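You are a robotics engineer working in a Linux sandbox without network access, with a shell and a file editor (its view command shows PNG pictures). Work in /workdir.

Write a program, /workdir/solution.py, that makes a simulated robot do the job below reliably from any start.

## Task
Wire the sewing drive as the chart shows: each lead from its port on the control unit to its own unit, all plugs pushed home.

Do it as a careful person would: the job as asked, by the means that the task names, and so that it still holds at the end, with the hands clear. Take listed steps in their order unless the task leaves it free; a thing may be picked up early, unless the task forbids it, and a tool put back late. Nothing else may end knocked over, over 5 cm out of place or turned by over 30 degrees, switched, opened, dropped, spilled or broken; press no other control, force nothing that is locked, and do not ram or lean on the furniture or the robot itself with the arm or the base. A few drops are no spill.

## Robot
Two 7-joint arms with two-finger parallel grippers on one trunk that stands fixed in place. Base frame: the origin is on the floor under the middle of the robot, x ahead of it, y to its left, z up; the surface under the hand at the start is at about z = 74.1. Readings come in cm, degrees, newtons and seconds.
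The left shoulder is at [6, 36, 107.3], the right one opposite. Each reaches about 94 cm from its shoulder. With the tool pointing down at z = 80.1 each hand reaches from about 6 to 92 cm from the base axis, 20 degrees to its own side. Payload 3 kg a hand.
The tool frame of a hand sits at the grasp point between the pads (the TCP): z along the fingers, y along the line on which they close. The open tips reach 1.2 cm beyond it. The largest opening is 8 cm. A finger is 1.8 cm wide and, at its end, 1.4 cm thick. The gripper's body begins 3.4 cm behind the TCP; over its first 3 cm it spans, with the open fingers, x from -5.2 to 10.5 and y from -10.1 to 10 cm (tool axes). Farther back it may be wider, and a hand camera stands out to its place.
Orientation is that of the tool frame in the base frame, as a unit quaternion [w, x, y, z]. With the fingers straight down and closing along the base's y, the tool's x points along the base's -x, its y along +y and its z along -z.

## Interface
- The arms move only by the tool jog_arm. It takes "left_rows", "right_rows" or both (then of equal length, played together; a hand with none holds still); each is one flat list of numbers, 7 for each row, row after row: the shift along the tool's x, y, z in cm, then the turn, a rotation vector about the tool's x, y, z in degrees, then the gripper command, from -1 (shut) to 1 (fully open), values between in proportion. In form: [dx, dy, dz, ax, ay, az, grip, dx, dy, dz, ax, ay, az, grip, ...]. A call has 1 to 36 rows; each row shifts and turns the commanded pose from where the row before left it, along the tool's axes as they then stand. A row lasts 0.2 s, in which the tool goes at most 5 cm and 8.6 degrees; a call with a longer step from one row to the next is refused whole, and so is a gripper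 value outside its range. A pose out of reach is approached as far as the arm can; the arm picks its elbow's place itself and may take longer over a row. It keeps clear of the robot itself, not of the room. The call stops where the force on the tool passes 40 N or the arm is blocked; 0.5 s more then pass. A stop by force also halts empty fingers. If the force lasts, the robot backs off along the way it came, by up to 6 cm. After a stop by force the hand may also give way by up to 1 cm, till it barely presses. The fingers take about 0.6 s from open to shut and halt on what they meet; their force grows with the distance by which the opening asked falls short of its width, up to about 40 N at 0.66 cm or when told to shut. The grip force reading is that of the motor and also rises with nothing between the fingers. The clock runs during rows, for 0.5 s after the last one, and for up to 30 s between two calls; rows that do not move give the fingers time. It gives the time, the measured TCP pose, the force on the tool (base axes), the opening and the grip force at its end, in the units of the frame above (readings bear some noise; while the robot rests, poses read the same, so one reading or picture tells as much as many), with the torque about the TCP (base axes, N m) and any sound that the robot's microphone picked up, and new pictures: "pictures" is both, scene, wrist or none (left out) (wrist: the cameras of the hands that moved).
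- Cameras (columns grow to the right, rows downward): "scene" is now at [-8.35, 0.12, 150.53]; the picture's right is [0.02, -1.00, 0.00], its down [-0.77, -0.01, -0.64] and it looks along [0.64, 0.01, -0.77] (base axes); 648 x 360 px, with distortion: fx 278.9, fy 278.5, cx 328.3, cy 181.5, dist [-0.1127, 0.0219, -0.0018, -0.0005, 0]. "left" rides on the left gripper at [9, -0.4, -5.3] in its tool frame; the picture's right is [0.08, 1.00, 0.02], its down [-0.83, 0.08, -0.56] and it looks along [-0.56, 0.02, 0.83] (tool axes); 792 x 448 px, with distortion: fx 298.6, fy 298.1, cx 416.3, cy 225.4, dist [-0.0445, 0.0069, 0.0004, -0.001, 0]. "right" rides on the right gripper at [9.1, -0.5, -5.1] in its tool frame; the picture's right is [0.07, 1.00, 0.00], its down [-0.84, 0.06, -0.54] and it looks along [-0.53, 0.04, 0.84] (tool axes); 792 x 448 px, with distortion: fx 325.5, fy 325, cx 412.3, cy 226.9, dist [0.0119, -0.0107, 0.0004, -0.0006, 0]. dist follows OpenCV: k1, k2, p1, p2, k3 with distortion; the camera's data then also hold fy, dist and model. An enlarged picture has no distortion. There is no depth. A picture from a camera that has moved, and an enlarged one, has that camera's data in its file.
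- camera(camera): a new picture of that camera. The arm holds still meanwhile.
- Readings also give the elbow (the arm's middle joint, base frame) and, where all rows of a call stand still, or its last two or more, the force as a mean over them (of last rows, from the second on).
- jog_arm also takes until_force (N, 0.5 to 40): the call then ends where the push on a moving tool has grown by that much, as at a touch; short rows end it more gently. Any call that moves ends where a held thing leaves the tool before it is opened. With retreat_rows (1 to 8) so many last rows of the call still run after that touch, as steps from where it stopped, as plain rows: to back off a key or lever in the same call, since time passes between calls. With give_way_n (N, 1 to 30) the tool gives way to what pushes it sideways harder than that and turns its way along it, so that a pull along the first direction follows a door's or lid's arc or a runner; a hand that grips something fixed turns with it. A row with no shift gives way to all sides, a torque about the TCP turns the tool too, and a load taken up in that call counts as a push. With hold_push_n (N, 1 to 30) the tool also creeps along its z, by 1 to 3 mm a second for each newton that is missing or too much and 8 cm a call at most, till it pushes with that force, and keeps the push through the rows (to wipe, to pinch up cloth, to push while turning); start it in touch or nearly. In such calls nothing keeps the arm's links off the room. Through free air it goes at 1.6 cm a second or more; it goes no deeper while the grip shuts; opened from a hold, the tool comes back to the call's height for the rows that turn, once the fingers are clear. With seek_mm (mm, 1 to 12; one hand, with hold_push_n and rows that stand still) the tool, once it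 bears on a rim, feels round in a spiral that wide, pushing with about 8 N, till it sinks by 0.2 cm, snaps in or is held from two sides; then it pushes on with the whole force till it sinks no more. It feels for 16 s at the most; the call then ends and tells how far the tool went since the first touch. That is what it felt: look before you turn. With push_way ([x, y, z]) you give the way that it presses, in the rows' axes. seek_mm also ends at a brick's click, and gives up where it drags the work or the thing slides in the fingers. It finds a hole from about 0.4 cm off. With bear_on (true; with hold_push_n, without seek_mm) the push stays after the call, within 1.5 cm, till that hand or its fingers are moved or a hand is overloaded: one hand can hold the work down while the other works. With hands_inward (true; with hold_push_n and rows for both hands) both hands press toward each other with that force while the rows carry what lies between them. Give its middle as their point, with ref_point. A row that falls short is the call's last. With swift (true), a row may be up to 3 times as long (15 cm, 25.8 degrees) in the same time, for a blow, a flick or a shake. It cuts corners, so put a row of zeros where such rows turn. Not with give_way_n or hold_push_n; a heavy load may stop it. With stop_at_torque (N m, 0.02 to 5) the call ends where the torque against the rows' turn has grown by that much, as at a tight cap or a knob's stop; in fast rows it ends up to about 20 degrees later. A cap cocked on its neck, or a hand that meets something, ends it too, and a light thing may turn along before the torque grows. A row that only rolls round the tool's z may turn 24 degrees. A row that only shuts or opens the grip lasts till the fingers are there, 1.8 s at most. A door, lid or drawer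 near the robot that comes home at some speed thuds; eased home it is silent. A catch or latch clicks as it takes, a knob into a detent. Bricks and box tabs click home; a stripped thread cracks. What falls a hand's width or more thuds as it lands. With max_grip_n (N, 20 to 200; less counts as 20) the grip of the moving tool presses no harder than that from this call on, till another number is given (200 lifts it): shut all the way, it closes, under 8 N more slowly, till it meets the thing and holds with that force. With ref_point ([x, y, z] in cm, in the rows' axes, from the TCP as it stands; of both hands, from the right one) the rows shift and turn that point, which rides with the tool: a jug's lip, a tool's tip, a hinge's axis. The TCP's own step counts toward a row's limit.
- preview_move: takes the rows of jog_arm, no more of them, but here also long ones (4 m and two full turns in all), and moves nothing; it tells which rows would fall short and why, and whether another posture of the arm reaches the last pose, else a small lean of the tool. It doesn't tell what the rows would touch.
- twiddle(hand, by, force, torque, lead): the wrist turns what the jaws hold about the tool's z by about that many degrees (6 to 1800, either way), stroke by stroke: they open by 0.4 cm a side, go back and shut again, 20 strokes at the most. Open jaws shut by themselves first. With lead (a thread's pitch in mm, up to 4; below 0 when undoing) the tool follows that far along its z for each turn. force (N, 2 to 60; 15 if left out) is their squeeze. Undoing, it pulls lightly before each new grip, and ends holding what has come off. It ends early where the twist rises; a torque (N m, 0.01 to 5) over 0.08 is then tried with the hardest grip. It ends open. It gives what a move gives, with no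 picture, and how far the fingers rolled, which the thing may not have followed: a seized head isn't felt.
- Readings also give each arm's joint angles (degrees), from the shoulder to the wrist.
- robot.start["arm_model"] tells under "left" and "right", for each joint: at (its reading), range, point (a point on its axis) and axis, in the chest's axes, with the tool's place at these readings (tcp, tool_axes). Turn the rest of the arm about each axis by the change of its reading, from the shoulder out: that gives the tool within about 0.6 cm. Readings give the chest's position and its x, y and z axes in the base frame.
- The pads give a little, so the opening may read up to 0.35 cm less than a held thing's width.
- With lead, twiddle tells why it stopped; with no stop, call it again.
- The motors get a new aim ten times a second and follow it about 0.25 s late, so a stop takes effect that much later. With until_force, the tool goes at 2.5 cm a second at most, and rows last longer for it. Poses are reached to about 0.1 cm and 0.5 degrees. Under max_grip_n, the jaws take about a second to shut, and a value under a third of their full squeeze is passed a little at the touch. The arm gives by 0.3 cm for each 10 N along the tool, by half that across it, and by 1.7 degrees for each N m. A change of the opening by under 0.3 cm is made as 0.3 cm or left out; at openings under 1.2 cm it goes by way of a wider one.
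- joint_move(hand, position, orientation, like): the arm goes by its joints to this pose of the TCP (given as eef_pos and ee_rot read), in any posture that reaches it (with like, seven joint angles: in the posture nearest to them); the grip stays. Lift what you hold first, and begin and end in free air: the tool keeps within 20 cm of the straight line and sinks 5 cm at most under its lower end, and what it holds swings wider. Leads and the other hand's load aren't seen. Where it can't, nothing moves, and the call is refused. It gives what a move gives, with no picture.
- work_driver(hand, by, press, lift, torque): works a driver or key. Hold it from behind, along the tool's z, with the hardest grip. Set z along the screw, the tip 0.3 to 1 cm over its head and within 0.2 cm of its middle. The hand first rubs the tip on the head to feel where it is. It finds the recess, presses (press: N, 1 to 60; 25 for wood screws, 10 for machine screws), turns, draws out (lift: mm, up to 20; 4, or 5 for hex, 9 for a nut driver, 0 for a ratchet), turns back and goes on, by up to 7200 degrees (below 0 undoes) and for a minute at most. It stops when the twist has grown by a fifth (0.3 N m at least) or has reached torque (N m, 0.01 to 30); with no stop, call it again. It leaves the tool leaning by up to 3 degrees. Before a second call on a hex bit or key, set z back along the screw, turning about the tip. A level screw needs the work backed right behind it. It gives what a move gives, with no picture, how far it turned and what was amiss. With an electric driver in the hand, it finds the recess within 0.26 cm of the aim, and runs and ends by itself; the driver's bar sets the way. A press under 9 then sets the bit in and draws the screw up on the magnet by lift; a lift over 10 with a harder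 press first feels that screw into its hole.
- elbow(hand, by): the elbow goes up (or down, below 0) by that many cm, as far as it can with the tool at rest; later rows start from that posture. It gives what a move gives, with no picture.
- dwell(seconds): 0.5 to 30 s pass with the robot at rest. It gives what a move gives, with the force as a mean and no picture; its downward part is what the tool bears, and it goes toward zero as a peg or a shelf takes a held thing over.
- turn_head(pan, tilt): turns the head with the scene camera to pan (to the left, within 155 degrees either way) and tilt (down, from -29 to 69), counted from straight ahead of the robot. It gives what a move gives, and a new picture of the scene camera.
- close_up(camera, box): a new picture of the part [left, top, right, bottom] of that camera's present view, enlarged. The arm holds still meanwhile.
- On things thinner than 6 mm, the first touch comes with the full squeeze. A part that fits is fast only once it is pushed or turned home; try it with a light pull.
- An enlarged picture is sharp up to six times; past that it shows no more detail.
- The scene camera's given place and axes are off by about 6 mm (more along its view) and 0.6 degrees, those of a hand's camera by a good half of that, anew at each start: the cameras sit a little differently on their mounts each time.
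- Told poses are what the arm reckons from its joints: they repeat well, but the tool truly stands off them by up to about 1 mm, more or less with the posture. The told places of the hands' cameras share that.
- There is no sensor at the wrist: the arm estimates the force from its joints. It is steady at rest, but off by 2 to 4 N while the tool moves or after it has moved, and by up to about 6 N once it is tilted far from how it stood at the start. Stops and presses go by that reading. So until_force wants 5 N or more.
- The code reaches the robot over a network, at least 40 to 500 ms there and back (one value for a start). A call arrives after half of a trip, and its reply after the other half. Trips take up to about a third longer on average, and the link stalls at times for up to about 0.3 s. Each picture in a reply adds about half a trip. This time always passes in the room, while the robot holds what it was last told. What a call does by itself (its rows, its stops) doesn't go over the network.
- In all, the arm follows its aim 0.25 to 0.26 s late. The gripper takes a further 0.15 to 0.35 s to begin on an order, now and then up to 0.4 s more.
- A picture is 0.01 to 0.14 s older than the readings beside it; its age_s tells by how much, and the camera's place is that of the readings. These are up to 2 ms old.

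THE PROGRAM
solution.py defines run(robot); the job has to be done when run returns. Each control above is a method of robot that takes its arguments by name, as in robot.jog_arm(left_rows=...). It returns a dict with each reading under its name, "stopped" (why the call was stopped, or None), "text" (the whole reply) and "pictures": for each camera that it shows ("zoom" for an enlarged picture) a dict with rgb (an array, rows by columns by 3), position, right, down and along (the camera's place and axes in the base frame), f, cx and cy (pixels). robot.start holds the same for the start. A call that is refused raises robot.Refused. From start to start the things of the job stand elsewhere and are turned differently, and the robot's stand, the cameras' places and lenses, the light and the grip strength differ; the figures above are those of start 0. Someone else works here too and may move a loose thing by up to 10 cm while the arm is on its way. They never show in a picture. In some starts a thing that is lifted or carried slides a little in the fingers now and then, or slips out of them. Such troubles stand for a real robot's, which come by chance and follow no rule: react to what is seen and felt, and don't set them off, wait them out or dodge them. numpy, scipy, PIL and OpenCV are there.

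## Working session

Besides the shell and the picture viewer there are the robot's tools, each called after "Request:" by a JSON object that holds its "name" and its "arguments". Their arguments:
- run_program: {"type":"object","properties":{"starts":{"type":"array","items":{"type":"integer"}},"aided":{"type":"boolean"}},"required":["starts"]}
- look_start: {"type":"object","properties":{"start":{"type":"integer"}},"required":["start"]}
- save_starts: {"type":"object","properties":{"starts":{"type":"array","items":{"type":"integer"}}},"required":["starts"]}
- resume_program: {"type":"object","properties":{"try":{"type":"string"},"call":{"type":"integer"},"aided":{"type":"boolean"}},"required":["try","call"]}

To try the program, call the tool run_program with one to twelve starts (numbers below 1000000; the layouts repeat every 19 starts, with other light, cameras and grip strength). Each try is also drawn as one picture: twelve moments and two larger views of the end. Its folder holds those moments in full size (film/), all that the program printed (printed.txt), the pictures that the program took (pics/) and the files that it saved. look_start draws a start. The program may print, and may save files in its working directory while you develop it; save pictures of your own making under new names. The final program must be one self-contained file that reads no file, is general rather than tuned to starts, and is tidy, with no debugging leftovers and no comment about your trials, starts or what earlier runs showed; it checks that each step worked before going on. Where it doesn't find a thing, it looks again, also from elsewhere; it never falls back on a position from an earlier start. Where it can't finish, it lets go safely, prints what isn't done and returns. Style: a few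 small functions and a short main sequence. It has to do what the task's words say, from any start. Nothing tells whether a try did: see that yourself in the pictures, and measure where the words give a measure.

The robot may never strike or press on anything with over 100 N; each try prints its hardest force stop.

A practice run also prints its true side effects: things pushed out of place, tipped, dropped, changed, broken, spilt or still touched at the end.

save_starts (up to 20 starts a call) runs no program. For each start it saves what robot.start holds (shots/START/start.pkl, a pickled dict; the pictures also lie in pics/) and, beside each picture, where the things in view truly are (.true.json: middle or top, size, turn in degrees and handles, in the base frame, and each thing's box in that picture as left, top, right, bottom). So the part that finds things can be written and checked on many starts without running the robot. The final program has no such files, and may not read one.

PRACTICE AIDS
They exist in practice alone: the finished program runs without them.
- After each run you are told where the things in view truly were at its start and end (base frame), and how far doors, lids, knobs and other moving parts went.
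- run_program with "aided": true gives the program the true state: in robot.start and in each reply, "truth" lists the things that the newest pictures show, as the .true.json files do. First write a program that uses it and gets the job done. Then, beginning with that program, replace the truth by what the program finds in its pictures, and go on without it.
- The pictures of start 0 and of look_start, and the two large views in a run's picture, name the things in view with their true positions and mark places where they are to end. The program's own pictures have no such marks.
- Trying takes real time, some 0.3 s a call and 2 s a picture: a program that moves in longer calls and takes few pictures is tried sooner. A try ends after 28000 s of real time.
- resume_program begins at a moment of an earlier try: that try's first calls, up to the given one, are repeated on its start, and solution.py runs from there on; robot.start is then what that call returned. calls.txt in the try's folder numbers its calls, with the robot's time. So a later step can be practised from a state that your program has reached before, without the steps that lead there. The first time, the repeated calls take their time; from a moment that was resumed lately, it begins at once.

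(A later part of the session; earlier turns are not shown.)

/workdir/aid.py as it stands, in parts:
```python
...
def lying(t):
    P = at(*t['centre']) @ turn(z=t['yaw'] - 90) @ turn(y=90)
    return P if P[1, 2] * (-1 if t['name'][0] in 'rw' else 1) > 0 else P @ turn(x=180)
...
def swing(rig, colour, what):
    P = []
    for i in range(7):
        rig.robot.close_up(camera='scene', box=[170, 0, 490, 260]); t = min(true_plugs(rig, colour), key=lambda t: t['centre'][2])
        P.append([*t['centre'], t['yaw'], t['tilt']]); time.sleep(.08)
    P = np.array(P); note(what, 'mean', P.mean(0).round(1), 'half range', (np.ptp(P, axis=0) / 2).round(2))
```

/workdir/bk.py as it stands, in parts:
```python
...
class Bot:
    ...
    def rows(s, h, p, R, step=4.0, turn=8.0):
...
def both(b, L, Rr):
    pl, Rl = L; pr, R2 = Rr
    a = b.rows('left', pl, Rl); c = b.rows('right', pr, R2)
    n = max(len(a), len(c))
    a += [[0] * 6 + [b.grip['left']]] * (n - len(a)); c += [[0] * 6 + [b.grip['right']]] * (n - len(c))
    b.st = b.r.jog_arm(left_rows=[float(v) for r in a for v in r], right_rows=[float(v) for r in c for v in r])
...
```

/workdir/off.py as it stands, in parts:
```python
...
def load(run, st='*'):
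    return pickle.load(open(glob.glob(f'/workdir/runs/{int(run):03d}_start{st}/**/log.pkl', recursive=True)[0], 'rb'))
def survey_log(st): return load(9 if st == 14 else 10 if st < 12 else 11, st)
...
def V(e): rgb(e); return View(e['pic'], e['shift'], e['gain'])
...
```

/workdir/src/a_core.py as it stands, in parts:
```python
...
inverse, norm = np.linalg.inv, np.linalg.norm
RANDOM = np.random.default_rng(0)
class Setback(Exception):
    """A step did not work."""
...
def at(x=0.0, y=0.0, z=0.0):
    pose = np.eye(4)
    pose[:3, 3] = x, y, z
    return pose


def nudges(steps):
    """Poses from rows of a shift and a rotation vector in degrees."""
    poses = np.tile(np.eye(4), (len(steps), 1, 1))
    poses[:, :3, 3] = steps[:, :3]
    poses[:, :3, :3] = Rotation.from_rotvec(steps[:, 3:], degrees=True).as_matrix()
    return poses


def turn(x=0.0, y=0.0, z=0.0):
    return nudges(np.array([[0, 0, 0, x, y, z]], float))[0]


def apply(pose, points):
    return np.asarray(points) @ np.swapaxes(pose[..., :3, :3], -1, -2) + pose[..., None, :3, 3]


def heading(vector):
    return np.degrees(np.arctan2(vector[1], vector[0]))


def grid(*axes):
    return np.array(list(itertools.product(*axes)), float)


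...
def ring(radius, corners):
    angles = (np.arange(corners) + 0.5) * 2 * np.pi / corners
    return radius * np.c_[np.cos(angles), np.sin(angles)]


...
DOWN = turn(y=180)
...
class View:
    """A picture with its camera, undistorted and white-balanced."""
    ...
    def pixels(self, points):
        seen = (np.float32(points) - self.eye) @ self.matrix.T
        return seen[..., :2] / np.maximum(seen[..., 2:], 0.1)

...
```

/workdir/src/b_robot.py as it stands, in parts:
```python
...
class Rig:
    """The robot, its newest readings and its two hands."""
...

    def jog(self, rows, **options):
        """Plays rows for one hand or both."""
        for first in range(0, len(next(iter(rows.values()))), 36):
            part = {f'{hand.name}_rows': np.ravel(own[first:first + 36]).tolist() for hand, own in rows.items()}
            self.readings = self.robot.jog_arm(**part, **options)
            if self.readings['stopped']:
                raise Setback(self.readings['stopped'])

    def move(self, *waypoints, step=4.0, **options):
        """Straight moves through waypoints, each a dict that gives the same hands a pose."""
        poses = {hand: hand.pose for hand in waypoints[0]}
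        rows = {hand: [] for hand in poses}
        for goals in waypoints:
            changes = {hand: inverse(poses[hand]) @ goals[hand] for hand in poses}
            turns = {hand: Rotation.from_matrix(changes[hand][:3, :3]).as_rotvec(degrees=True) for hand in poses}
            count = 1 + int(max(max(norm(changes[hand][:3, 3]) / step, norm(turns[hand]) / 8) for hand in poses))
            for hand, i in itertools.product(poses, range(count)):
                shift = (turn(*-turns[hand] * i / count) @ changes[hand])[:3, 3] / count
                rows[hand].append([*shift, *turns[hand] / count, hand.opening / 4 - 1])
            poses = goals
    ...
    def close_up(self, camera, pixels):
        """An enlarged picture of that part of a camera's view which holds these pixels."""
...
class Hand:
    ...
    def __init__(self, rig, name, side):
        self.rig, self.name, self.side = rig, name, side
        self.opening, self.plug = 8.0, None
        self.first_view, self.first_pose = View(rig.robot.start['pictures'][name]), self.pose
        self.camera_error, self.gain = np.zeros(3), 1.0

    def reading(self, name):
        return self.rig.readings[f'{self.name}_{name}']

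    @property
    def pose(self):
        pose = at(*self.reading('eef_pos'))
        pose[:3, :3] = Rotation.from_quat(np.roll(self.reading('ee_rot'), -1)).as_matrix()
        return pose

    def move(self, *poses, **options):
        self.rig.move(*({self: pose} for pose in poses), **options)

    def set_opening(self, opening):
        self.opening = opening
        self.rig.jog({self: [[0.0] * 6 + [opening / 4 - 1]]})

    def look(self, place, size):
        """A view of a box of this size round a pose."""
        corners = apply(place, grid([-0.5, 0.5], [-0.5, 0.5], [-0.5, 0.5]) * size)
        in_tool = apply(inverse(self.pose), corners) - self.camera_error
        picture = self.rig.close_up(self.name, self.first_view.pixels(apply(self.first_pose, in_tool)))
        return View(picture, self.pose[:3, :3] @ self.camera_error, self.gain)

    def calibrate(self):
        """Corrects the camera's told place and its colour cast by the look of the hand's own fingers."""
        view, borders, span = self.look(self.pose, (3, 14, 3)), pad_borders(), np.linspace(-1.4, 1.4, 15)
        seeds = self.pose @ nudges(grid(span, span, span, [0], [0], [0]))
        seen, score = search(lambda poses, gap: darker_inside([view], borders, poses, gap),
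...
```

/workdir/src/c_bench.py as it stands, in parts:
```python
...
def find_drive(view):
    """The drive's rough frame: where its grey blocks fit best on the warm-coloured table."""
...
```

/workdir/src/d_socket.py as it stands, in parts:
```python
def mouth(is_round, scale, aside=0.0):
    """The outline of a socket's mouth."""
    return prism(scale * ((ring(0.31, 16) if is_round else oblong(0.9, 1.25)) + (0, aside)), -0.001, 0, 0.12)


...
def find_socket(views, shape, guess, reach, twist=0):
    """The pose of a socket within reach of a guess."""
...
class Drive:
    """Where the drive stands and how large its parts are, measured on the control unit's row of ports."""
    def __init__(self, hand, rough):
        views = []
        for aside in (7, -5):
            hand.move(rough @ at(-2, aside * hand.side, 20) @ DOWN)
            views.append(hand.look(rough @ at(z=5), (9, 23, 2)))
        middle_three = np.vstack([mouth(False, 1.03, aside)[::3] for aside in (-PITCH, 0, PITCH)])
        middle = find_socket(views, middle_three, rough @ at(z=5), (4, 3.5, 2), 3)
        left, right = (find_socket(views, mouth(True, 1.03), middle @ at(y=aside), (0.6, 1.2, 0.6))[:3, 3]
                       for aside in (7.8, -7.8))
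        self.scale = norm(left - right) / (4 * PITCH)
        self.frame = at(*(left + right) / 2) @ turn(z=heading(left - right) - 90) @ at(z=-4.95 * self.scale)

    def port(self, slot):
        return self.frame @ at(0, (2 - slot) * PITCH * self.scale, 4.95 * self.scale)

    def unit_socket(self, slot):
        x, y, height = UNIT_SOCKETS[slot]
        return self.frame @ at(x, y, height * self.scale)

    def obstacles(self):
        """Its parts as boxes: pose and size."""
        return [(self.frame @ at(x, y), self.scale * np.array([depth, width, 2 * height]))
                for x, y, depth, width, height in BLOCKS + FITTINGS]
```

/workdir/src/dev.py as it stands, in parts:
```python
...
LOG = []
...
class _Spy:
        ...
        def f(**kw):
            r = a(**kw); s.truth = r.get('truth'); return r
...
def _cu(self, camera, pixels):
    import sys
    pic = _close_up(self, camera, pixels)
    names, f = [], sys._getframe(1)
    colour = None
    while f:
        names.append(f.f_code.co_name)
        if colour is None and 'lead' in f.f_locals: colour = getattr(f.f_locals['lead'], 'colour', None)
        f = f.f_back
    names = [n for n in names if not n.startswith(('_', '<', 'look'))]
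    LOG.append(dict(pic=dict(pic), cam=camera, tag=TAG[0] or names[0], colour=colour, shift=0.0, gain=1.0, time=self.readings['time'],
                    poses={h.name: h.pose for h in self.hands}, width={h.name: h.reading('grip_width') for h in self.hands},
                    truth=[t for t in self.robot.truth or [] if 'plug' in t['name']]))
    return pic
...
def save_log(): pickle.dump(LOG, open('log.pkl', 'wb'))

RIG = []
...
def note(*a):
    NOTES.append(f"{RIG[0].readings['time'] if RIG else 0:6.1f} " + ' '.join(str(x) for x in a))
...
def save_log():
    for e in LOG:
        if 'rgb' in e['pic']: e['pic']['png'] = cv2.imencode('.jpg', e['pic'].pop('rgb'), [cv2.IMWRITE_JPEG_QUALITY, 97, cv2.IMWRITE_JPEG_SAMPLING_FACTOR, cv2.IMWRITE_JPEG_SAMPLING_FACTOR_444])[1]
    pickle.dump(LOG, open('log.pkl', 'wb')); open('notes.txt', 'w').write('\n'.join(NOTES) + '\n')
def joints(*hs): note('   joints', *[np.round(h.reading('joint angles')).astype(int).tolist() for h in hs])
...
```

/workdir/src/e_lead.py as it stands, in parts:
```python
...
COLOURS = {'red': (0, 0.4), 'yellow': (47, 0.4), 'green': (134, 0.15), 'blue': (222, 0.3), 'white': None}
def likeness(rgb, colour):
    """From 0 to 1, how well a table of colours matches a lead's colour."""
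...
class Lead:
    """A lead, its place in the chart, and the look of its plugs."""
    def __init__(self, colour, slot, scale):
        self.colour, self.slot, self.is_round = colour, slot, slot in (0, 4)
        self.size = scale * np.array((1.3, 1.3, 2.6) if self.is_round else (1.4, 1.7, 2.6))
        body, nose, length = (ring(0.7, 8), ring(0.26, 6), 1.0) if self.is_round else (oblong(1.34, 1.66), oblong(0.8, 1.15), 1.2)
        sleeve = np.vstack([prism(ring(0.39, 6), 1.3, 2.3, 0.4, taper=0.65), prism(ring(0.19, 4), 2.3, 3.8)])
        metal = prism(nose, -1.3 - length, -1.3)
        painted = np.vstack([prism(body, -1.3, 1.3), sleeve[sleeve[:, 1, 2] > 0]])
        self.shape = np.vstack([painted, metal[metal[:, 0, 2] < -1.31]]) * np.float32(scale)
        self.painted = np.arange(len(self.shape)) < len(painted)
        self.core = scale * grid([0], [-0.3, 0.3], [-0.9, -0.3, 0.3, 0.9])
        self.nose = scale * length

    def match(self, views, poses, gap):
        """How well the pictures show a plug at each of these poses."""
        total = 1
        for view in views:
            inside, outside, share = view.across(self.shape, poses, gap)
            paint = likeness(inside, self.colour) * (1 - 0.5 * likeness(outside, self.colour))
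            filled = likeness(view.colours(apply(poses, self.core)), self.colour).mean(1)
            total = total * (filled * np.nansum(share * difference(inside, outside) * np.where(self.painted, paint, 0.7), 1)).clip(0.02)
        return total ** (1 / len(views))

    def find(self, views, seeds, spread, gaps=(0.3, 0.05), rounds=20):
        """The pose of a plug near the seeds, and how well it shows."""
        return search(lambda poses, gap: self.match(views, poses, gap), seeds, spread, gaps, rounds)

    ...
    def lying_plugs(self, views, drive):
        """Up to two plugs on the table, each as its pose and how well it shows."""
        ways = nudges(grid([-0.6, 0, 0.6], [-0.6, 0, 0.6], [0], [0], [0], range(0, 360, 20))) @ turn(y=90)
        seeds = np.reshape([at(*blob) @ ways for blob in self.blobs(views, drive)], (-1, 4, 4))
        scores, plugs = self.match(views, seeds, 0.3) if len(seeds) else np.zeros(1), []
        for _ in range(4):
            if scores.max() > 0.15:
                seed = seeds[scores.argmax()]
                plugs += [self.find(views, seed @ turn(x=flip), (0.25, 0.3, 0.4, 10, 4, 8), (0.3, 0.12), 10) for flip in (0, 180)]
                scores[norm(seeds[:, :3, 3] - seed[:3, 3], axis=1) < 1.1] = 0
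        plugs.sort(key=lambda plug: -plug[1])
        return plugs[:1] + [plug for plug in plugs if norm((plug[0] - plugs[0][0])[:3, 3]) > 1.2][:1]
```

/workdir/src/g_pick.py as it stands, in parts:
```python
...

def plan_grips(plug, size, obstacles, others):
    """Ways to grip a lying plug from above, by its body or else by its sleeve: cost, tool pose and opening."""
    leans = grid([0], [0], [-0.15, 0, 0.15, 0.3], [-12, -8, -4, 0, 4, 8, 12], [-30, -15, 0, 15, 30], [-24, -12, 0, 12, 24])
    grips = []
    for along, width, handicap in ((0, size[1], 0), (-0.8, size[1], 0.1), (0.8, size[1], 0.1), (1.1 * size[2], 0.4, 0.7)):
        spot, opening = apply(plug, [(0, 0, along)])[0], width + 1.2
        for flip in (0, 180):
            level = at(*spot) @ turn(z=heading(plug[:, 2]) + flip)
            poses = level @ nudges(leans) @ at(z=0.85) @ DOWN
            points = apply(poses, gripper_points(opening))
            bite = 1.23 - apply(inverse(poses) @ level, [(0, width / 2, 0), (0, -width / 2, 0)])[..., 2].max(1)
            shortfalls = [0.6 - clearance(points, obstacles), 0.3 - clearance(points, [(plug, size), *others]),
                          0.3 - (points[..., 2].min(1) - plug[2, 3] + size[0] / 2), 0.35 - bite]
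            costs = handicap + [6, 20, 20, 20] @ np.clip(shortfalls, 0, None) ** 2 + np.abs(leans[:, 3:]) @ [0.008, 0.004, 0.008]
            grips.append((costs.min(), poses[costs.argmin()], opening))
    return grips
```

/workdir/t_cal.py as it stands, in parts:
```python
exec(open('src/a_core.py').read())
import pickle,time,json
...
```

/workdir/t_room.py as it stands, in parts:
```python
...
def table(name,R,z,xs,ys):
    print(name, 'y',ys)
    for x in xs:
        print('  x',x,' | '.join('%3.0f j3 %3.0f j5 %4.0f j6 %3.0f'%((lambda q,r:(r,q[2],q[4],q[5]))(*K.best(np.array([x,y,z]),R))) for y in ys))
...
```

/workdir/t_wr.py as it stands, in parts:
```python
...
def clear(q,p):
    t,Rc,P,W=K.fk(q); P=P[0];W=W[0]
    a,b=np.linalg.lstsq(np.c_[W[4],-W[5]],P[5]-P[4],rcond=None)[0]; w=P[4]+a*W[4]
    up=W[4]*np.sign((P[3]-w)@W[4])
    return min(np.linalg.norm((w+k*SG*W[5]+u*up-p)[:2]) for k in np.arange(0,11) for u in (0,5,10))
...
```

View /workdir/v/a.png

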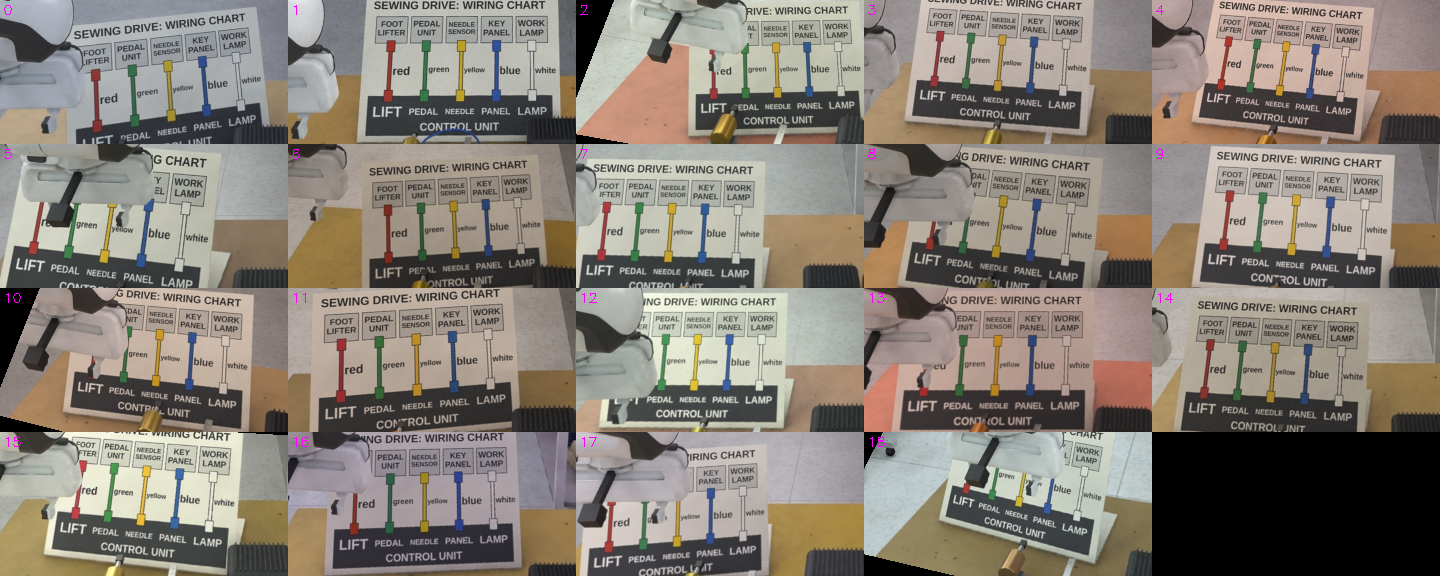

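```bash
cd /workdir && cat > src/f_chart.py <<'E'


def read_chart(view, frame):
    """The leads' colours from the left port to the right one, as the chart's five upright bars show them."""
    board = frame @ at(30, 26, 13) @ turn(y=-75)
    rgb = np.nan_to_num(view.colours(apply(board, grid(range(56, -56, -1), range(150, -150, -1), [0]) / 4).reshape(112, 300, 3)), nan=1)
    bars = 255 * rgb / cv2.morphologyEx(rgb, cv2.MORPH_CLOSE, np.ones((1, 15)))
    found = []
    for colour in filter(COLOURS.get, COLOURS):
        upright = cv2.GaussianBlur(cv2.blur(likeness(bars, colour), (5, 45)), (0, 0), 1.5)
        _, strength, _, place = cv2.minMaxLoc(upright)
        found.append((place, colour, strength))
    places, colours, strengths = zip(*sorted(found))
    steps = np.diff(places, axis=0)
    pitch = np.median(steps, axis=0)
    gaps = steps[:, 0] / max(pitch[0], 1)
    if min(strengths) < 0.15 or not 22 < pitch[0] < 42 or np.abs(gaps - gaps.round()).max() > 0.25 or not 2.5 < gaps.sum() < 4.5:
        raise Setback('the chart cannot be read')

    def on_chart(place):
        paper, band = (cv2.getRectSubPix(rgb, (9, 9), (float(place[0]), float(place[1] + down))) for down in (0, 40))
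        return np.median(paper) / np.median(band)
    white = 1 + gaps.argmax() if gaps.max() > 1.5 else 4 * (on_chart(places[3] + pitch) > on_chart(places[0] - pitch))
    return [*colours[:white], 'white', *colours[white:]]
E
python - <<'E'
s=open('src/b_robot.py').read()
s=s.replace('''    def jog(self, rows, **options):
        """Plays rows for one hand or both."""
        for first in range(0, len(next(iter(rows.values()))), 36):
            part = {f'{hand.name}_rows': np.ravel(own[first:first + 36]).tolist() for hand, own in rows.items()}
            self.readings = self.robot.jog_arm(**part, **options)
            if self.readings['stopped']:
                raise Setback(self.readings['stopped'])

    def move(self, *waypoints, step=4.0, **options):
        """Straight moves through waypoints, each a dict that gives the same hands a pose."""
''','''    def jog(self, rows, **options):
        """Plays rows for one hand or both, till something stops them."""
        for first in range(0, len(next(iter(rows.values()))), 36):
            part = {f'{hand.name}_rows': np.ravel(own[first:first + 36]).tolist() for hand, own in rows.items()}
            self.readings = self.robot.jog_arm(**part, **options)
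            if self.readings['stopped'] or 'short' in self.readings['text']:
                break

    def move(self, *waypoints, **options):
        """Moves that have to arrive."""
        self.head_for(*waypoints, **options)
        for hand, goal in waypoints[-1].items():
            miss = inverse(goal) @ hand.pose
            if self.readings['stopped'] or norm(miss[:3, 3]) > 1.5 or np.trace(miss) < 3.99:
                raise Setback(self.readings['stopped'] or f'the {hand.name} hand did not get there')

    def head_for(self, *waypoints, step=4.0, **options):
        """Straight moves through waypoints, each a dict that gives the same hands a pose."""
''')
s=s.replace("self.opening, self.plug = 8.0, None","self.shoulder = np.array([6, 36 * side])\n        self.opening, self.plug = 8.0, np.eye(4)")
s=s.replace('''    def set_opening(''','''    @property
    def holds(self):
        return self.opening == 0 and self.reading('grip_width') > 0.1

    def feel(self, pose, force, step=0.4):
        """Goes slowly toward a pose till it meets this force, and tells how far short it stopped."""
        self.rig.head_for({self: pose}, step=step, until_force=force)
        return norm((self.pose - pose)[:3, 3])

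    def unwind(self, pose):
        """Goes to a pose by the joints, with the elbow up and the wrist untwisted."""
        orientation = np.roll(Rotation.from_matrix(pose[:3, :3]).as_quat(), 1)
        like = [self.side * -heading(pose[:2, 3] - self.shoulder), 10, 0, 125, 0, 30, -30]
        self.rig.readings = self.rig.robot.joint_move(hand=self.name, position=pose[:3, 3].tolist(),
                                                      orientation=orientation.tolist(), like=like)

    def set_opening(''')
open('src/b_robot.py','w').write(s)

s=open('src/d_socket.py').read()
s=s.replace('''    def obstacles(self):''','''    def local(self, pose):
        return (inverse(self.frame) @ pose)[:3, 3]

    def over(self, hand, x, y, z, facing=0, lean=0):
        """A tool pose over the table, turned toward the other hand and leaning away from it by these angles."""
        return self.frame @ at(x, y, z) @ turn(z=-facing * hand.side) @ turn(y=-lean) @ DOWN

    def rest(self, hand):
        return self.over(hand, -12, self.middle + 36 * hand.side, 26)

    def obstacles(self):''')
s=s.replace("at(z=-4.95 * self.scale)\n","at(z=-4.95 * self.scale)\n        self.middle = -(self.frame @ at(-12))[1, 3] / self.frame[1, 1]\n")
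open('src/d_socket.py','w').write(s)

s=open('src/e_lead.py').read()
s=s.replace("        self.nose = scale * length\n","        self.nose, self.seat = scale * length, at(z=1.33 * scale)\n        self.lying, self.plugged, self.missed = [], [], []\n")
s=s.replace('''        """Up to two plugs on the table, each as its pose and how well it shows."""''','''        """What may be plugs on the table, each as its pose and how well it shows."""''')
s=s.replace('''        plugs.sort(key=lambda plug: -plug[1])
        return plugs[:1] + [plug for plug in plugs if norm((plug[0] - plugs[0][0])[:3, 3]) > 1.2][:1]
''','''        return plugs
''')
open('src/e_lead.py','w').write(s)

s=open('src/g_pick.py').read()
s=s.replace('''def plan_grips(plug, size, obstacles, others):
    """Ways to grip a lying plug from above, by its body or else by its sleeve: cost, tool pose and opening."""''','''def plan_grip(hand, plug, size, obstacles, others):
    """The best way to grip a lying plug from above, by its body or else by its sleeve: cost, tool pose and opening."""''')
s=s.replace('''            poses = level @''','''            wrist = (hand.side * (heading(level[:, 0]) - heading(spot[:2] - hand.shoulder)) + 225) % 360 - 180
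            poses = level @''')
s=s.replace("grips.append((costs.min(), poses","grips.append((costs.min() + (wrist / 135) ** 6, poses").replace("    return grips\n","    return min(grips, key=lambda grip: grip[0])\n")
s=s.replace("[6, 20, 20, 20]","[6, 30, 20, 20]").replace("0.4, 0.7)","0.4, 0.5)")
s+='''

def survey(rig, drive, leads, ahead):
    """Looks over the table with both hands and notes where the plugs of these leads lie."""
    views = {hand: [] for hand in rig.hands}
    for aside in (28, 18):
        rig.move({hand: drive.over(hand, ahead, aside * hand.side, 25) for hand in rig.hands})
        for hand in rig.hands:
            views[hand].append(hand.look(drive.frame @ at(-5, 24 * hand.side), (40, 60, 0)))
    for lead in leads:
        found = [plug for hand in rig.hands for plug in lead.lying_plugs(views[hand], drive)]
        lead.lying = []
        for pose, score in sorted(found, key=lambda plug: 0.1 * lead.misses(plug[0]) - plug[1]):
            if score > 0.3 and len(lead.lying) < 2 and all(apart(pose, other) > 1.2 for other, _ in lead.lying):
                lead.lying.append((pose, score))
        note('survey', lead.colour, [(p[:3, 3].round(1).tolist(), round(float(s), 2)) for p, s in lead.lying])


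def choose_plug(rig, drive, lead, leads):
    """The hand, the lying plug, the tool pose and the opening for the easiest grip on a lead."""
    choices = []
    for plug, score in lead.lying:
        hand = rig.hands[int(plug[1, 3] < 0)]
        others = [(pose @ at(z=-0.4), other.size + (0, 0, 1.6)) for other in leads for pose, _ in other.lying if pose is not plug]
        cost, grip, opening = plan_grip(hand, plug, lead.size, drive.obstacles(), others)
        choices.append((cost + lead.misses(plug) + 8 * max(0.5 - score, 0), hand, plug, grip, opening))
    if not choices:
        raise Setback(f'the {lead.colour} lead is not to be seen')
    note('choices', [(round(float(c[0]), 2), round(c[4], 1)) for c in choices])
    return min(choices, key=lambda choice: choice[0])[1:]


def pick_up(rig, drive, lead, leads):
    """Finds a lead on the table and takes it by one end."""
    survey(rig, drive, leads, RANDOM.uniform(-17, -13))
    hand, plug, grip, _ = choose_plug(rig, drive, lead, leads)
    rig.other(hand).move(drive.rest(rig.other(hand)))
    above, views = at(*plug[:3, 3]) @ turn(z=heading(-grip[:, 0])), []
    hand.move(above @ at(z=22) @ DOWN)
    for shift in ((-4, 3, 16), (0, -2, 11)):
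        hand.move(above @ at(*shift) @ DOWN)
        views.append(hand.look(plug, (2, 13, 13)))
    for other in leads:
        other.lying = [other.find(views, pose, (0.3, 0.3, 0.4, 8, 6, 15)) if apart(pose, plug) < 5 else (pose, 0)
                       for pose, _ in other.lying]
    lead.lying = [(pose, score if score > 0.25 else -1) for pose, score in lead.lying]
    note('close', [(p[:3, 3].round(2).tolist(), round(float(s), 2)) for p, s in lead.lying])
    lead.missed.append(plug)
    if max(score for _, score in lead.lying) < 0:
        raise Setback(f'the {lead.colour} plug is no longer where it was seen')
    _, plug, grip, hand.opening = choose_plug(rig, drive, lead, leads)
    hand.move(at(z=7) @ grip @ at(z=-2.5), grip @ at(z=-2.5), step=2)
    short = hand.feel(grip, 10)
    note('down', round(short, 2), hand.opening, grip[:3, 2].round(2)); debug_look(hand, plug)
    if short > 0.6:
        raise Setback('the fingers met something on their way down')
    hand.set_opening(0)
    hand.plug = inverse(hand.pose) @ plug
    note('picked', hand.reading('grip_width'))
    if not hand.holds or hand.reading('grip_width') > lead.size[1] + 0.45:
        hand.set_opening(hand.reading('grip_width') + 1.2)
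        raise Setback(f'the grip on the {lead.colour} plug failed')
    hand.move(at(z=24) @ hand.pose, step=1, until_force=15)
    lead.missed.clear()
'''
open('src/g_pick.py','w').write(s)
s=open('src/a_core.py').read()
s=s.replace("def heading(","def apart(pose, other):\n    return norm((pose - other)[:3, 3])\n\n\ndef heading(")
s=s.replace("def grid(",'''def angles(pose):
    """Its turns about z, then x, then y."""
    return Rotation.from_matrix(pose[:3, :3]).as_euler('ZXY', degrees=True)


def grid(''').replace("    angles = (np.arange(corners) + 0.5) * 2 * np.pi / corners\n    return radius * np.c_[np.cos(angles), np.sin(angles)]","    arcs = (np.arange(corners) + 0.5) * 2 * np.pi / corners\n    return radius * np.c_[np.cos(arcs), np.sin(arcs)]")
open('src/a_core.py','w').write(s)
s=open('src/e_lead.py').read()
s=s.replace("    def match(",'''    def misses(self, plug):
        """How often it could not be picked up at this place."""
        return sum(apart(plug, missed) < 1 for missed in self.missed)

    def match(''')
open('src/e_lead.py','w').write(s)
E
cat > src/h_hang.py <<'E'


# Getting a plug upright: one hand lets the lead hang, and the other takes the lower plug as it will plug it in.

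GRIP = at(-0.2, 0, 0.6) @ turn(y=-35) @ DOWN
HANGING_HEIGHT = 19


def hang(holder, drive, spot, twist):
    """Lets the lead hang still over a spot: a touch on the table stops its swing."""
    cord = (DOWN @ holder.plug)[:3, 2:]
    fall = cord[:, 1] + [*(6.5 * cord[:2, 0] / norm(cord[:2, 0])), 5.5 * cord[2, 0] - 39.3]

    def with_plug_at(height):
        return spot @ at(z=height) @ turn(z=180 + twist) @ at(*-fall) @ DOWN
    top = with_plug_at(15)
    holder.move(at(*(drive.frame @ at(-10, drive.local(holder.pose)[1]) - top)[:2, 3]) @ top, top, with_plug_at(-1.5), step=2.5)
    holder.move(with_plug_at(5), step=0.25)
    holder.move(with_plug_at(HANGING_HEIGHT), step=1)
    if not holder.holds:
        raise Setback('the lead slipped out')


def find_hanging_plug(taker, lead, expected, stance):
    """The pose of a plug that hangs near the expected one."""
    views, span = [], np.arange(-5, 5.1, 0.9)
    for aside in (6, -6):
        taker.move(expected @ at(-9, aside * taker.side, 10) @ stance)
        views.append(taker.look(expected, (8, 10, 14)))
    seeds = expected @ nudges(grid(span, span, span, [0], [0], [0, 90]))
    plug, score = lead.find(views, seeds, (0.5, 0.5, 0.5, 14, 14, 25), (0.4, 0.08))
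    note('far', round(score, 2), (inverse(expected) @ plug)[:3, 3].round(1), angles(inverse(expected) @ plug).round())
    if score > 0.2:
        taker.move(at(*(plug - expected)[:3, 3]) @ expected @ at(-6, 0, 3) @ stance)
        views.append(taker.look(plug, (5, 5, 9)))
        fits = [lead.find(views, plug @ turn(z=spin), (0.3, 0.3, 0.3, 10, 10, 15), (0.3, 0.08)) for spin in (0, 45, 90, 135)]
        plug, score = max(fits, key=lambda fit: fit[1])
        note('near', np.round([f[1] for f in fits], 2), angles(inverse(expected) @ plug).round(), versus(plug, lead)); joints(*taker.rig.hands)
    if score < 0.25:
        raise Setback(f'the hanging {lead.colour} plug is not to be seen')
    return plug


def measure_held_plug(hand, lead):
    """Notes how the plug sits between the fingers."""
    nominal = hand.pose @ inverse(GRIP)
    views, span = [hand.look(nominal, (3, 3, 7.5))], np.arange(-1.2, 1.3, 0.3)
    fits = [lead.find(views, nominal @ nudges(grid(span, [0], span, [0], [pitch], [0])), (0.3, 0.1, 0.2, 3, 6, 5), (0.2, 0.025))
            for pitch in (-30, -15, 0, 15, 30)]
    plug, score = max(fits, key=lambda fit: fit[1])
    hand.plug = inverse(hand.pose) @ plug
    note('held', np.round([f[1] for f in fits], 2), hand.reading('grip_width'), (GRIP @ hand.plug)[:3, 3].round(2), angles(GRIP @ hand.plug).round(), versus(plug, lead))
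    hand.ready = score > 0.15 and apart(plug, nominal) < 1.1 and -9 < angles(GRIP @ hand.plug)[2] < 7


def take_hanging_plug(rig, drive, lead, holder):
    """The free hand takes the lower plug. It leans sideways, so that the cord passes beside it."""
    taker, twist = rig.other(holder), 0
    places = apply(drive.frame, grid([-9], holder.side * np.arange(16, 37), [0]))
    place = min(places, key=lambda place: abs(norm(place[:2] - taker.shoulder) - 75))
    spot = at(*place) @ turn(z=heading(place[:2] - taker.shoulder) - 8 * taker.side)
    taker.opening = 8
    taker.move(drive.rest(taker))
    taker.unwind(drive.rest(taker))
    for _ in range(2):
        hang(holder, drive, spot, twist)
        plug = find_hanging_plug(taker, lead, spot @ at(z=HANGING_HEIGHT), turn(x=19 * taker.side) @ GRIP)
        spin = 0 if lead.is_round else (angles(inverse(spot) @ plug)[0] + 90) % 180 - 90
        if abs(spin) < 30:
            break
        twist -= spin
        taker.move(drive.rest(taker))
    else:
        raise Setback('the hanging plug faces the wrong way')
    facing = at(*(plug - spot)[:3, 3]) @ spot @ turn(z=np.clip(spin, -15, 15))
    x, y, z = (inverse(facing) @ plug)[:3, 2]
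    grip = facing @ turn(x=19 * taker.side - 0.6 * heading([z, y])) @ turn(y=np.clip(heading([z, x]), -25, 12)) @ GRIP
    taker.move(at(*-4 * facing[:3, 0]) @ grip)
    taker.move(grip, step=1)
    debug_look(taker, plug); note('before', versus(plug, lead)); joints(taker)
    taker.set_opening(0)
    if taker.reading('grip_width') < lead.size[1] - 0.4:
        taker.set_opening(8)
        raise Setback(f'the fingers missed the hanging {lead.colour} plug')
    measure_held_plug(taker, lead)
    y = drive.local(spot)[1]
    rig.move({holder: drive.over(holder, -9, y, 48, 60), taker: drive.over(taker, -12, y + 17 * taker.side, 19, 55, 25)},
             {holder: drive.over(holder, -9, y, 24, 60, 10), taker: drive.over(taker, -12, y + 27 * taker.side, 20, 60, 20)}, step=3)


def set_down(rig, drive, hand):
    """Lays the plug in this hand on the table; the other hand keeps close if it holds the other end."""
    other, y = rig.other(hand), drive.middle + 8 * hand.side
    if other.holds:
        rig.move({hand: drive.over(hand, -13.5, y, 20, 45), other: drive.over(other, -12, y + 27 * other.side, 20, 70, 25)})
    else:
        y = drive.local(hand.pose)[1]
        other.move(drive.rest(other))
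        hand.move(drive.over(hand, -13.5, y, 16, 45), step=2)
    hand.move(drive.over(hand, -13.5, y, 7, 45), step=2)
    hand.feel(drive.over(hand, -13.5, y, 2.6, 45), 8)
    debug_scene(rig)
    hand.set_opening(5)
    hand.move(at(z=12) @ hand.pose, step=2)
E
cat > src/i_plug.py <<'E'


# Plugging in.

def approach(rig, drive, lead, hand, guess):
    """Brings a hand over a socket, with the other one close by if it holds the other end, and finds the socket."""
    other, (_, y, _) = rig.other(hand), drive.local(guess)
    waiting = drive.over(other, -4, y + 27 * other.side, 21, 80, 25) if other.holds else drive.rest(other)
    if not other.holds:
        other.move(at(z=24 - drive.local(other.pose)[2]) @ other.pose, drive.over(other, -12, y + 42 * other.side, 26))
        waiting = other.pose
    rig.move({hand: drive.over(hand, -6, y, 22, 0, 10), other: waiting})
    views = []
    for shift in ((-3, 0, 13), (0, 0, 6.5)):
        hand.move(guess @ at(*shift) @ GRIP, step=2.5)
        views.append(hand.look(guess, (4.5, 4.5, 1)))
    joints(hand, other)
    return find_socket(views, mouth(lead.is_round, drive.scale), guess, (1, 1, 0.6), 0 if lead.is_round else 2)


def push_home(hand, lead, seat):
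    """Presses the plug down toward its seat. Tells whether it is home, rather than standing on the rim."""
    for force in (10, 20, 30):
        hand.feel(at(z=-2) @ seat @ inverse(hand.plug), force, step=0.2)
        height = (inverse(seat) @ hand.pose @ hand.plug)[2, 3]
        note('push', force, (inverse(seat) @ hand.pose @ hand.plug)[:3, 3].round(2), hand.reading('wrist_force'), hand.rig.readings.get('heard'))
        if 'snap' in str(hand.rig.readings.get('heard')):
            return True
        if height > 0.6 * lead.nose or not hand.holds:
            return False
    return False


def plug_in(rig, drive, lead):
    """Plugs the lead into its unit or, once that is done, into its port."""
    holding = [hand for hand in rig.hands if hand.holds]
    guess = drive.port(lead.slot) if lead.plugged else drive.unit_socket(lead.slot)
    hand = holding[0 if lead.slot < 2 or lead.slot == 2 and guess[1, 3] > 0 else -1]
    socket = approach(rig, drive, lead, hand, guess)
    for x, y in ((0, 0), (0.3, 0), (-0.3, 0), (0, 0.15), (0, -0.15), (0.25, 0.15), (0.25, -0.15), (-0.25, 0.15), (-0.25, -0.15)):
        measure_held_plug(hand, lead)
        if not (hand.holds and hand.ready):
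            raise Setback(f'the {lead.colour} plug has slid in the fingers')
        seat = socket @ at(x, y) @ lead.seat
        for gap in (1.0, 0.5):
            hand.move(at(z=lead.nose + gap) @ seat @ inverse(hand.plug), step=1)
        debug_look(hand, seat)
        if push_home(hand, lead, seat):
            lead.plugged.append((hand, seat))
            hand.set_opening(lead.size[1] + 0.9)
            hand.move(socket @ at(-3, 0, 1.5) @ inverse(socket) @ hand.pose, socket @ at(-6, 0, 9) @ GRIP, step=1.5)
            debug_look(hand, seat); note('seated', versus(seat, lead))
            hand.move(socket @ at(-11, 0, 15) @ turn(y=-10) @ DOWN)
            return
        hand.move(at(z=2) @ hand.pose, step=1)
    hand.ready = False
    raise Setback(f'the {lead.colour} plug does not go in')


def unplug(rig, drive, lead):
    """Takes the plugged end out again, to let the lead hang from it."""
    hand, seat = lead.plugged[-1]
    rig.move({hand: drive.rest(hand) for hand in rig.hands})
    hand.opening = lead.size[1] + 1.5
    hand.move(seat @ at(-11, 0, 14) @ turn(y=-10) @ DOWN, seat @ at(-4, 0, 2) @ GRIP)
    hand.move(seat @ GRIP, step=0.5, until_force=12)
    hand.set_opening(0)
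    if not hand.holds:
        lead.plugged.pop()
        raise Setback(f'the {lead.colour} plug has left its socket')
    hand.move(at(z=3) @ hand.pose, step=0.3)
    lead.plugged.pop()
    hand.move(at(z=16) @ hand.pose, step=1, until_force=15)
    measure_held_plug(hand, lead)
E
cat > src/j_main.py <<'E'


# The job.

def back_off(rig, drive):
    """After a setback: empty hands open and draw back, and both rise clear of the table."""
    for hand in rig.hands:
        if not hand.holds:
            hand.set_opening(max(hand.opening, 2.5))
            rig.head_for({hand: hand.pose @ at(z=-4)}, step=1.5)
        rig.head_for({hand: at(z=max(18 - drive.local(hand.pose)[2], 0)) @ hand.pose}, step=2)


def next_step(rig, drive, lead, leads):
    """Does what comes next for a lead, going by which ends are held and which are plugged in."""
    holding = [hand for hand in rig.hands if hand.holds]
    unready = [hand for hand in holding if not hand.ready]
    if len(holding) + len(lead.plugged) == 2:
        if unready:
            set_down(rig, drive, min(unready, key=lambda hand: hand.since))
        else:
            plug_in(rig, drive, lead)
    elif holding:
        take_hanging_plug(rig, drive, lead, holding[0])
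    elif lead.plugged:
        unplug(rig, drive, lead)
    else:
        pick_up(rig, drive, lead, leads)


def clear_hands(rig, drive):
    """Lays down what is still held and takes both hands away."""
    for hand in rig.hands:
        if hand.holds:
            set_down(rig, drive, hand)
        hand.opening = 8
    rig.move({hand: drive.rest(hand) for hand in rig.hands})
    for hand in rig.hands:
        hand.unwind(drive.rest(hand))


def wire(rig, drive, lead, leads):
    """Works on a lead till both ends are home or it has taken too many steps."""
    for _ in range(STEPS):
        if len(lead.plugged) == 2:
            break
        try:
            next_step(rig, drive, lead, leads)
        except (Setback, rig.robot.Refused) as setback:
            print(f'{lead.colour} lead: {setback}')
            note('SETBACK', setback, where(), rig.readings['text'][:200] if 'get there' in str(setback) else ''); joints(*rig.hands); debug_scene(rig)
            back_off(rig, drive)
    clear_hands(rig, drive)
    debug_scene(rig)


def look_round(rig):
    """Calibrates the hand cameras, reads the chart and measures the drive."""
    rig.move({hand: at(44, 48 * hand.side, 102) @ DOWN for hand in rig.hands})
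    for hand in rig.hands:
        hand.calibrate()
    scene = View(rig.robot.camera(camera='scene')['pictures']['scene'])
    rough = find_drive(scene)
    colours = read_chart(View(rig.close_up('scene', scene.pixels(apply(rough, [(30, 62, 26), (30, -10, 0)])))), rough)
    drive = Drive(rig.hands[int(rough[1, 3] < 0)], rough)
    note(colours, drive.scale, drive.frame[:3, 3])
    return drive, [Lead(colours[slot], slot, drive.scale) for slot in (2, 1, 3, 0, 4)]


def run(robot):
    rig = Rig(robot)
    drive, leads = look_round(rig)
    for lead in leads:
        wire(rig, drive, lead, [lead for lead in leads if not lead.plugged])
    for lead in leads:
        if len(lead.plugged) < 2:
            print(f'Not done: the {lead.colour} lead is not plugged in at both ends.')
E
python - <<'E'
s=open('src/b_robot.py').read()
s=s.replace("self.opening, self.plug = 8.0, np.eye(4)","self.opening, self.plug, self.ready, self.since = 8.0, np.eye(4), False, 0.0")
s=s.replace("        self.opening = opening\n","        self.opening, self.ready, self.since = opening, False, self.rig.readings['time']\n")
s=s.replace("norm((self.pose - pose)[:3, 3])","apart(self.pose, pose)")
open('src/b_robot.py','w').write(s)
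E
cat >> src/dev.py <<'E'
STEPS = 9
def debug_look(hand, place): hand.look(place, (7, 7, 8)); LOG[-1]['tag'] = 'd_' + __import__('sys')._getframe(1).f_code.co_name
def debug_scene(rig): rig.close_up('scene', np.array([[170, 20], [490, 240]])); LOG[-1]['tag'] = 's_' + __import__('sys')._getframe(1).f_code.co_name
def where():
    import traceback, sys
    return [f'{f.name}:{f.lineno}' for f in traceback.extract_tb(sys.exc_info()[2])][2:-1]
def versus(P, lead):
    T = [t for t in RIG[0].robot.truth or [] if t['name'] == lead.colour + ' plug']
    if not T: return f'#{len(LOG) - 1}'
    t = min(T, key=lambda t: norm(t['centre'] - P[:3, 3]))
    return f"#{len(LOG) - 1} true {(inverse(P) @ [*t['centre'], 1])[:3].round(2)} tilt {np.degrees(np.arccos(min(P[2, 2], 1))):.0f}/{t['tilt']} yaw {(t['yaw'] - heading(P[:, 1]) + 90) % 180 - 90:.0f}"
_run = run
def run(robot):
    t0 = time.time()
    try: _run(robot)
    finally: note('real', round(time.time() - t0), 'cpu', round(time.process_time())); save_log()
E
./mk.sh; python - <<'E'
from off import *
F=pickle.load(open('frames.pkl','rb'))
for st in range(19):
    try: print(st,''.join(c[0] for c in read_chart(V(survey_log(st)[3]),F[st][0])),end=' ')
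    except Setback: print(st,'-',end=' ')
E
```

```text
0 rgybw 1 - 2 rgybw 3 rgybw 4 rgybw 5 rgybw 6 rgybw 7 rgybw 8 rgybw 9 rgybw 10 - 11 rgybw 12 - 13 - 14 rgybw 15 rgybw 16 rgybw 17 rgybw 18 - 
```

Request:
{"name": "run_program", "arguments": {"starts": [17], "aided": true}}

```text
start 17: the program ran to its end; ended at 1729 s after 877 calls; force stops 0; side effects: none; picture: runs/021_start17/film.png
truly, at the start (base frame, cm): red lead middle [49.7, -29.1, 74.8]; red plug middle [43.3, -19.9, 75.3], turned 22.0 degrees; red plug middle [48.5, -16.2, 75.3], turned -4.0 degrees; green lead middle [41.3, -1.0, 74.8]; green plug middle [36.5, -12.6, 75.3], turned -23.0 degrees; green plug middle [40.7, -12.8, 75.3], turned 0.0 degrees; yellow lead middle [35.2, 31.5, 74.8]; yellow plug middle [33.9, 16.7, 75.3], turned 7.0 degrees; yellow plug middle [42.4, 23.7, 75.3], turned 4.0 degrees; blue lead middle [42.1, 33.2, 75.1]; blue plug middle [44.2, 21.1, 75.3], turned -10.0 degrees; blue plug middle [51.8, 25.2, 75.3], turned 41.0 degrees; white lead middle [30.8, -31.5, 74.1]; white plug middle [34.6, -21.8, 75.2], turned -53.0 degrees; white plug middle [38.5, -21.1, 75.2], turned -33.0 degrees; wiring chart middle [82.0, 36.0, 86.8], turned -84.0 degrees
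truly, at the end (base frame, cm): red lead middle [47.3, -41.1, 75.2]; red plug middle [47.1, -32.5, 75.3], turned -82.0 degrees; red plug middle [37.1, -35.7, 75.2], turned -74.0 degrees; green lead middle [61.9, 8.6, 85.2]; green plug middle [58.6, 18.4, 80.1], turned -92.0 degrees; green plug middle [52.3, 5.3, 81.2], turned -92.0 degrees; yellow lead middle [37.0, -25.1, 76.8]; yellow plug middle [41.5, -28.8, 75.3], turned -39.0 degrees; yellow plug middle [36.0, -32.9, 75.5], turned -111.0 degrees; blue lead middle [37.7, -10.7, 76.4]; blue plug middle [42.4, -1.8, 75.3], turned 43.0 degrees; blue plug middle [38.6, -18.7, 75.5], turned -88.0 degrees; white lead middle [48.9, 31.3, 76.7]; white plug middle [40.4, 35.9, 75.3], turned 2.0 degrees; white plug middle [43.9, 31.2, 75.3], turned -174.0 degrees; wiring chart middle [82.0, 36.0, 86.8], turned -84.0 degrees
yellow lead: the fingers missed the hanging yellow plug
yellow lead: the hanging plug faces the wrong way
yellow lead: the fingers missed the hanging yellow plug
yellow lead: the hanging plug faces the wrong way
yellow lead: the hanging plug faces the wrong way
yellow lead: the fingers missed the hanging yellow plug
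blue lead: the fingers missed the hanging blue plug
blue lead: the fingers missed the hanging blue plug
blue lead: the fingers missed the hanging blue plug
blue lead: the fingers missed the hanging blue plug
red lead: the fingers missed the hanging red plug
red lead: the fingers missed the hanging red plug
red lead: the fingers missed the hanging red plug
red lead: the fingers missed the hanging red plug
white lead: the fingers missed the hanging white plug
white lead: the hanging white plug is not to be seen
white lead: the hanging white plug is not to be seen
white lead: the hanging white plug is not to be seen
white lead: the fingers missed the hanging white plug
white lead: the hanging white plug is not to be seen
Not done: the yellow lead is not plugged in at both ends.
Not done: the blue lead is not plugged in at both ends.
Not done: the red lead is not plugged in at both ends.
Not done: the white lead is not plugged in at both ends.
```

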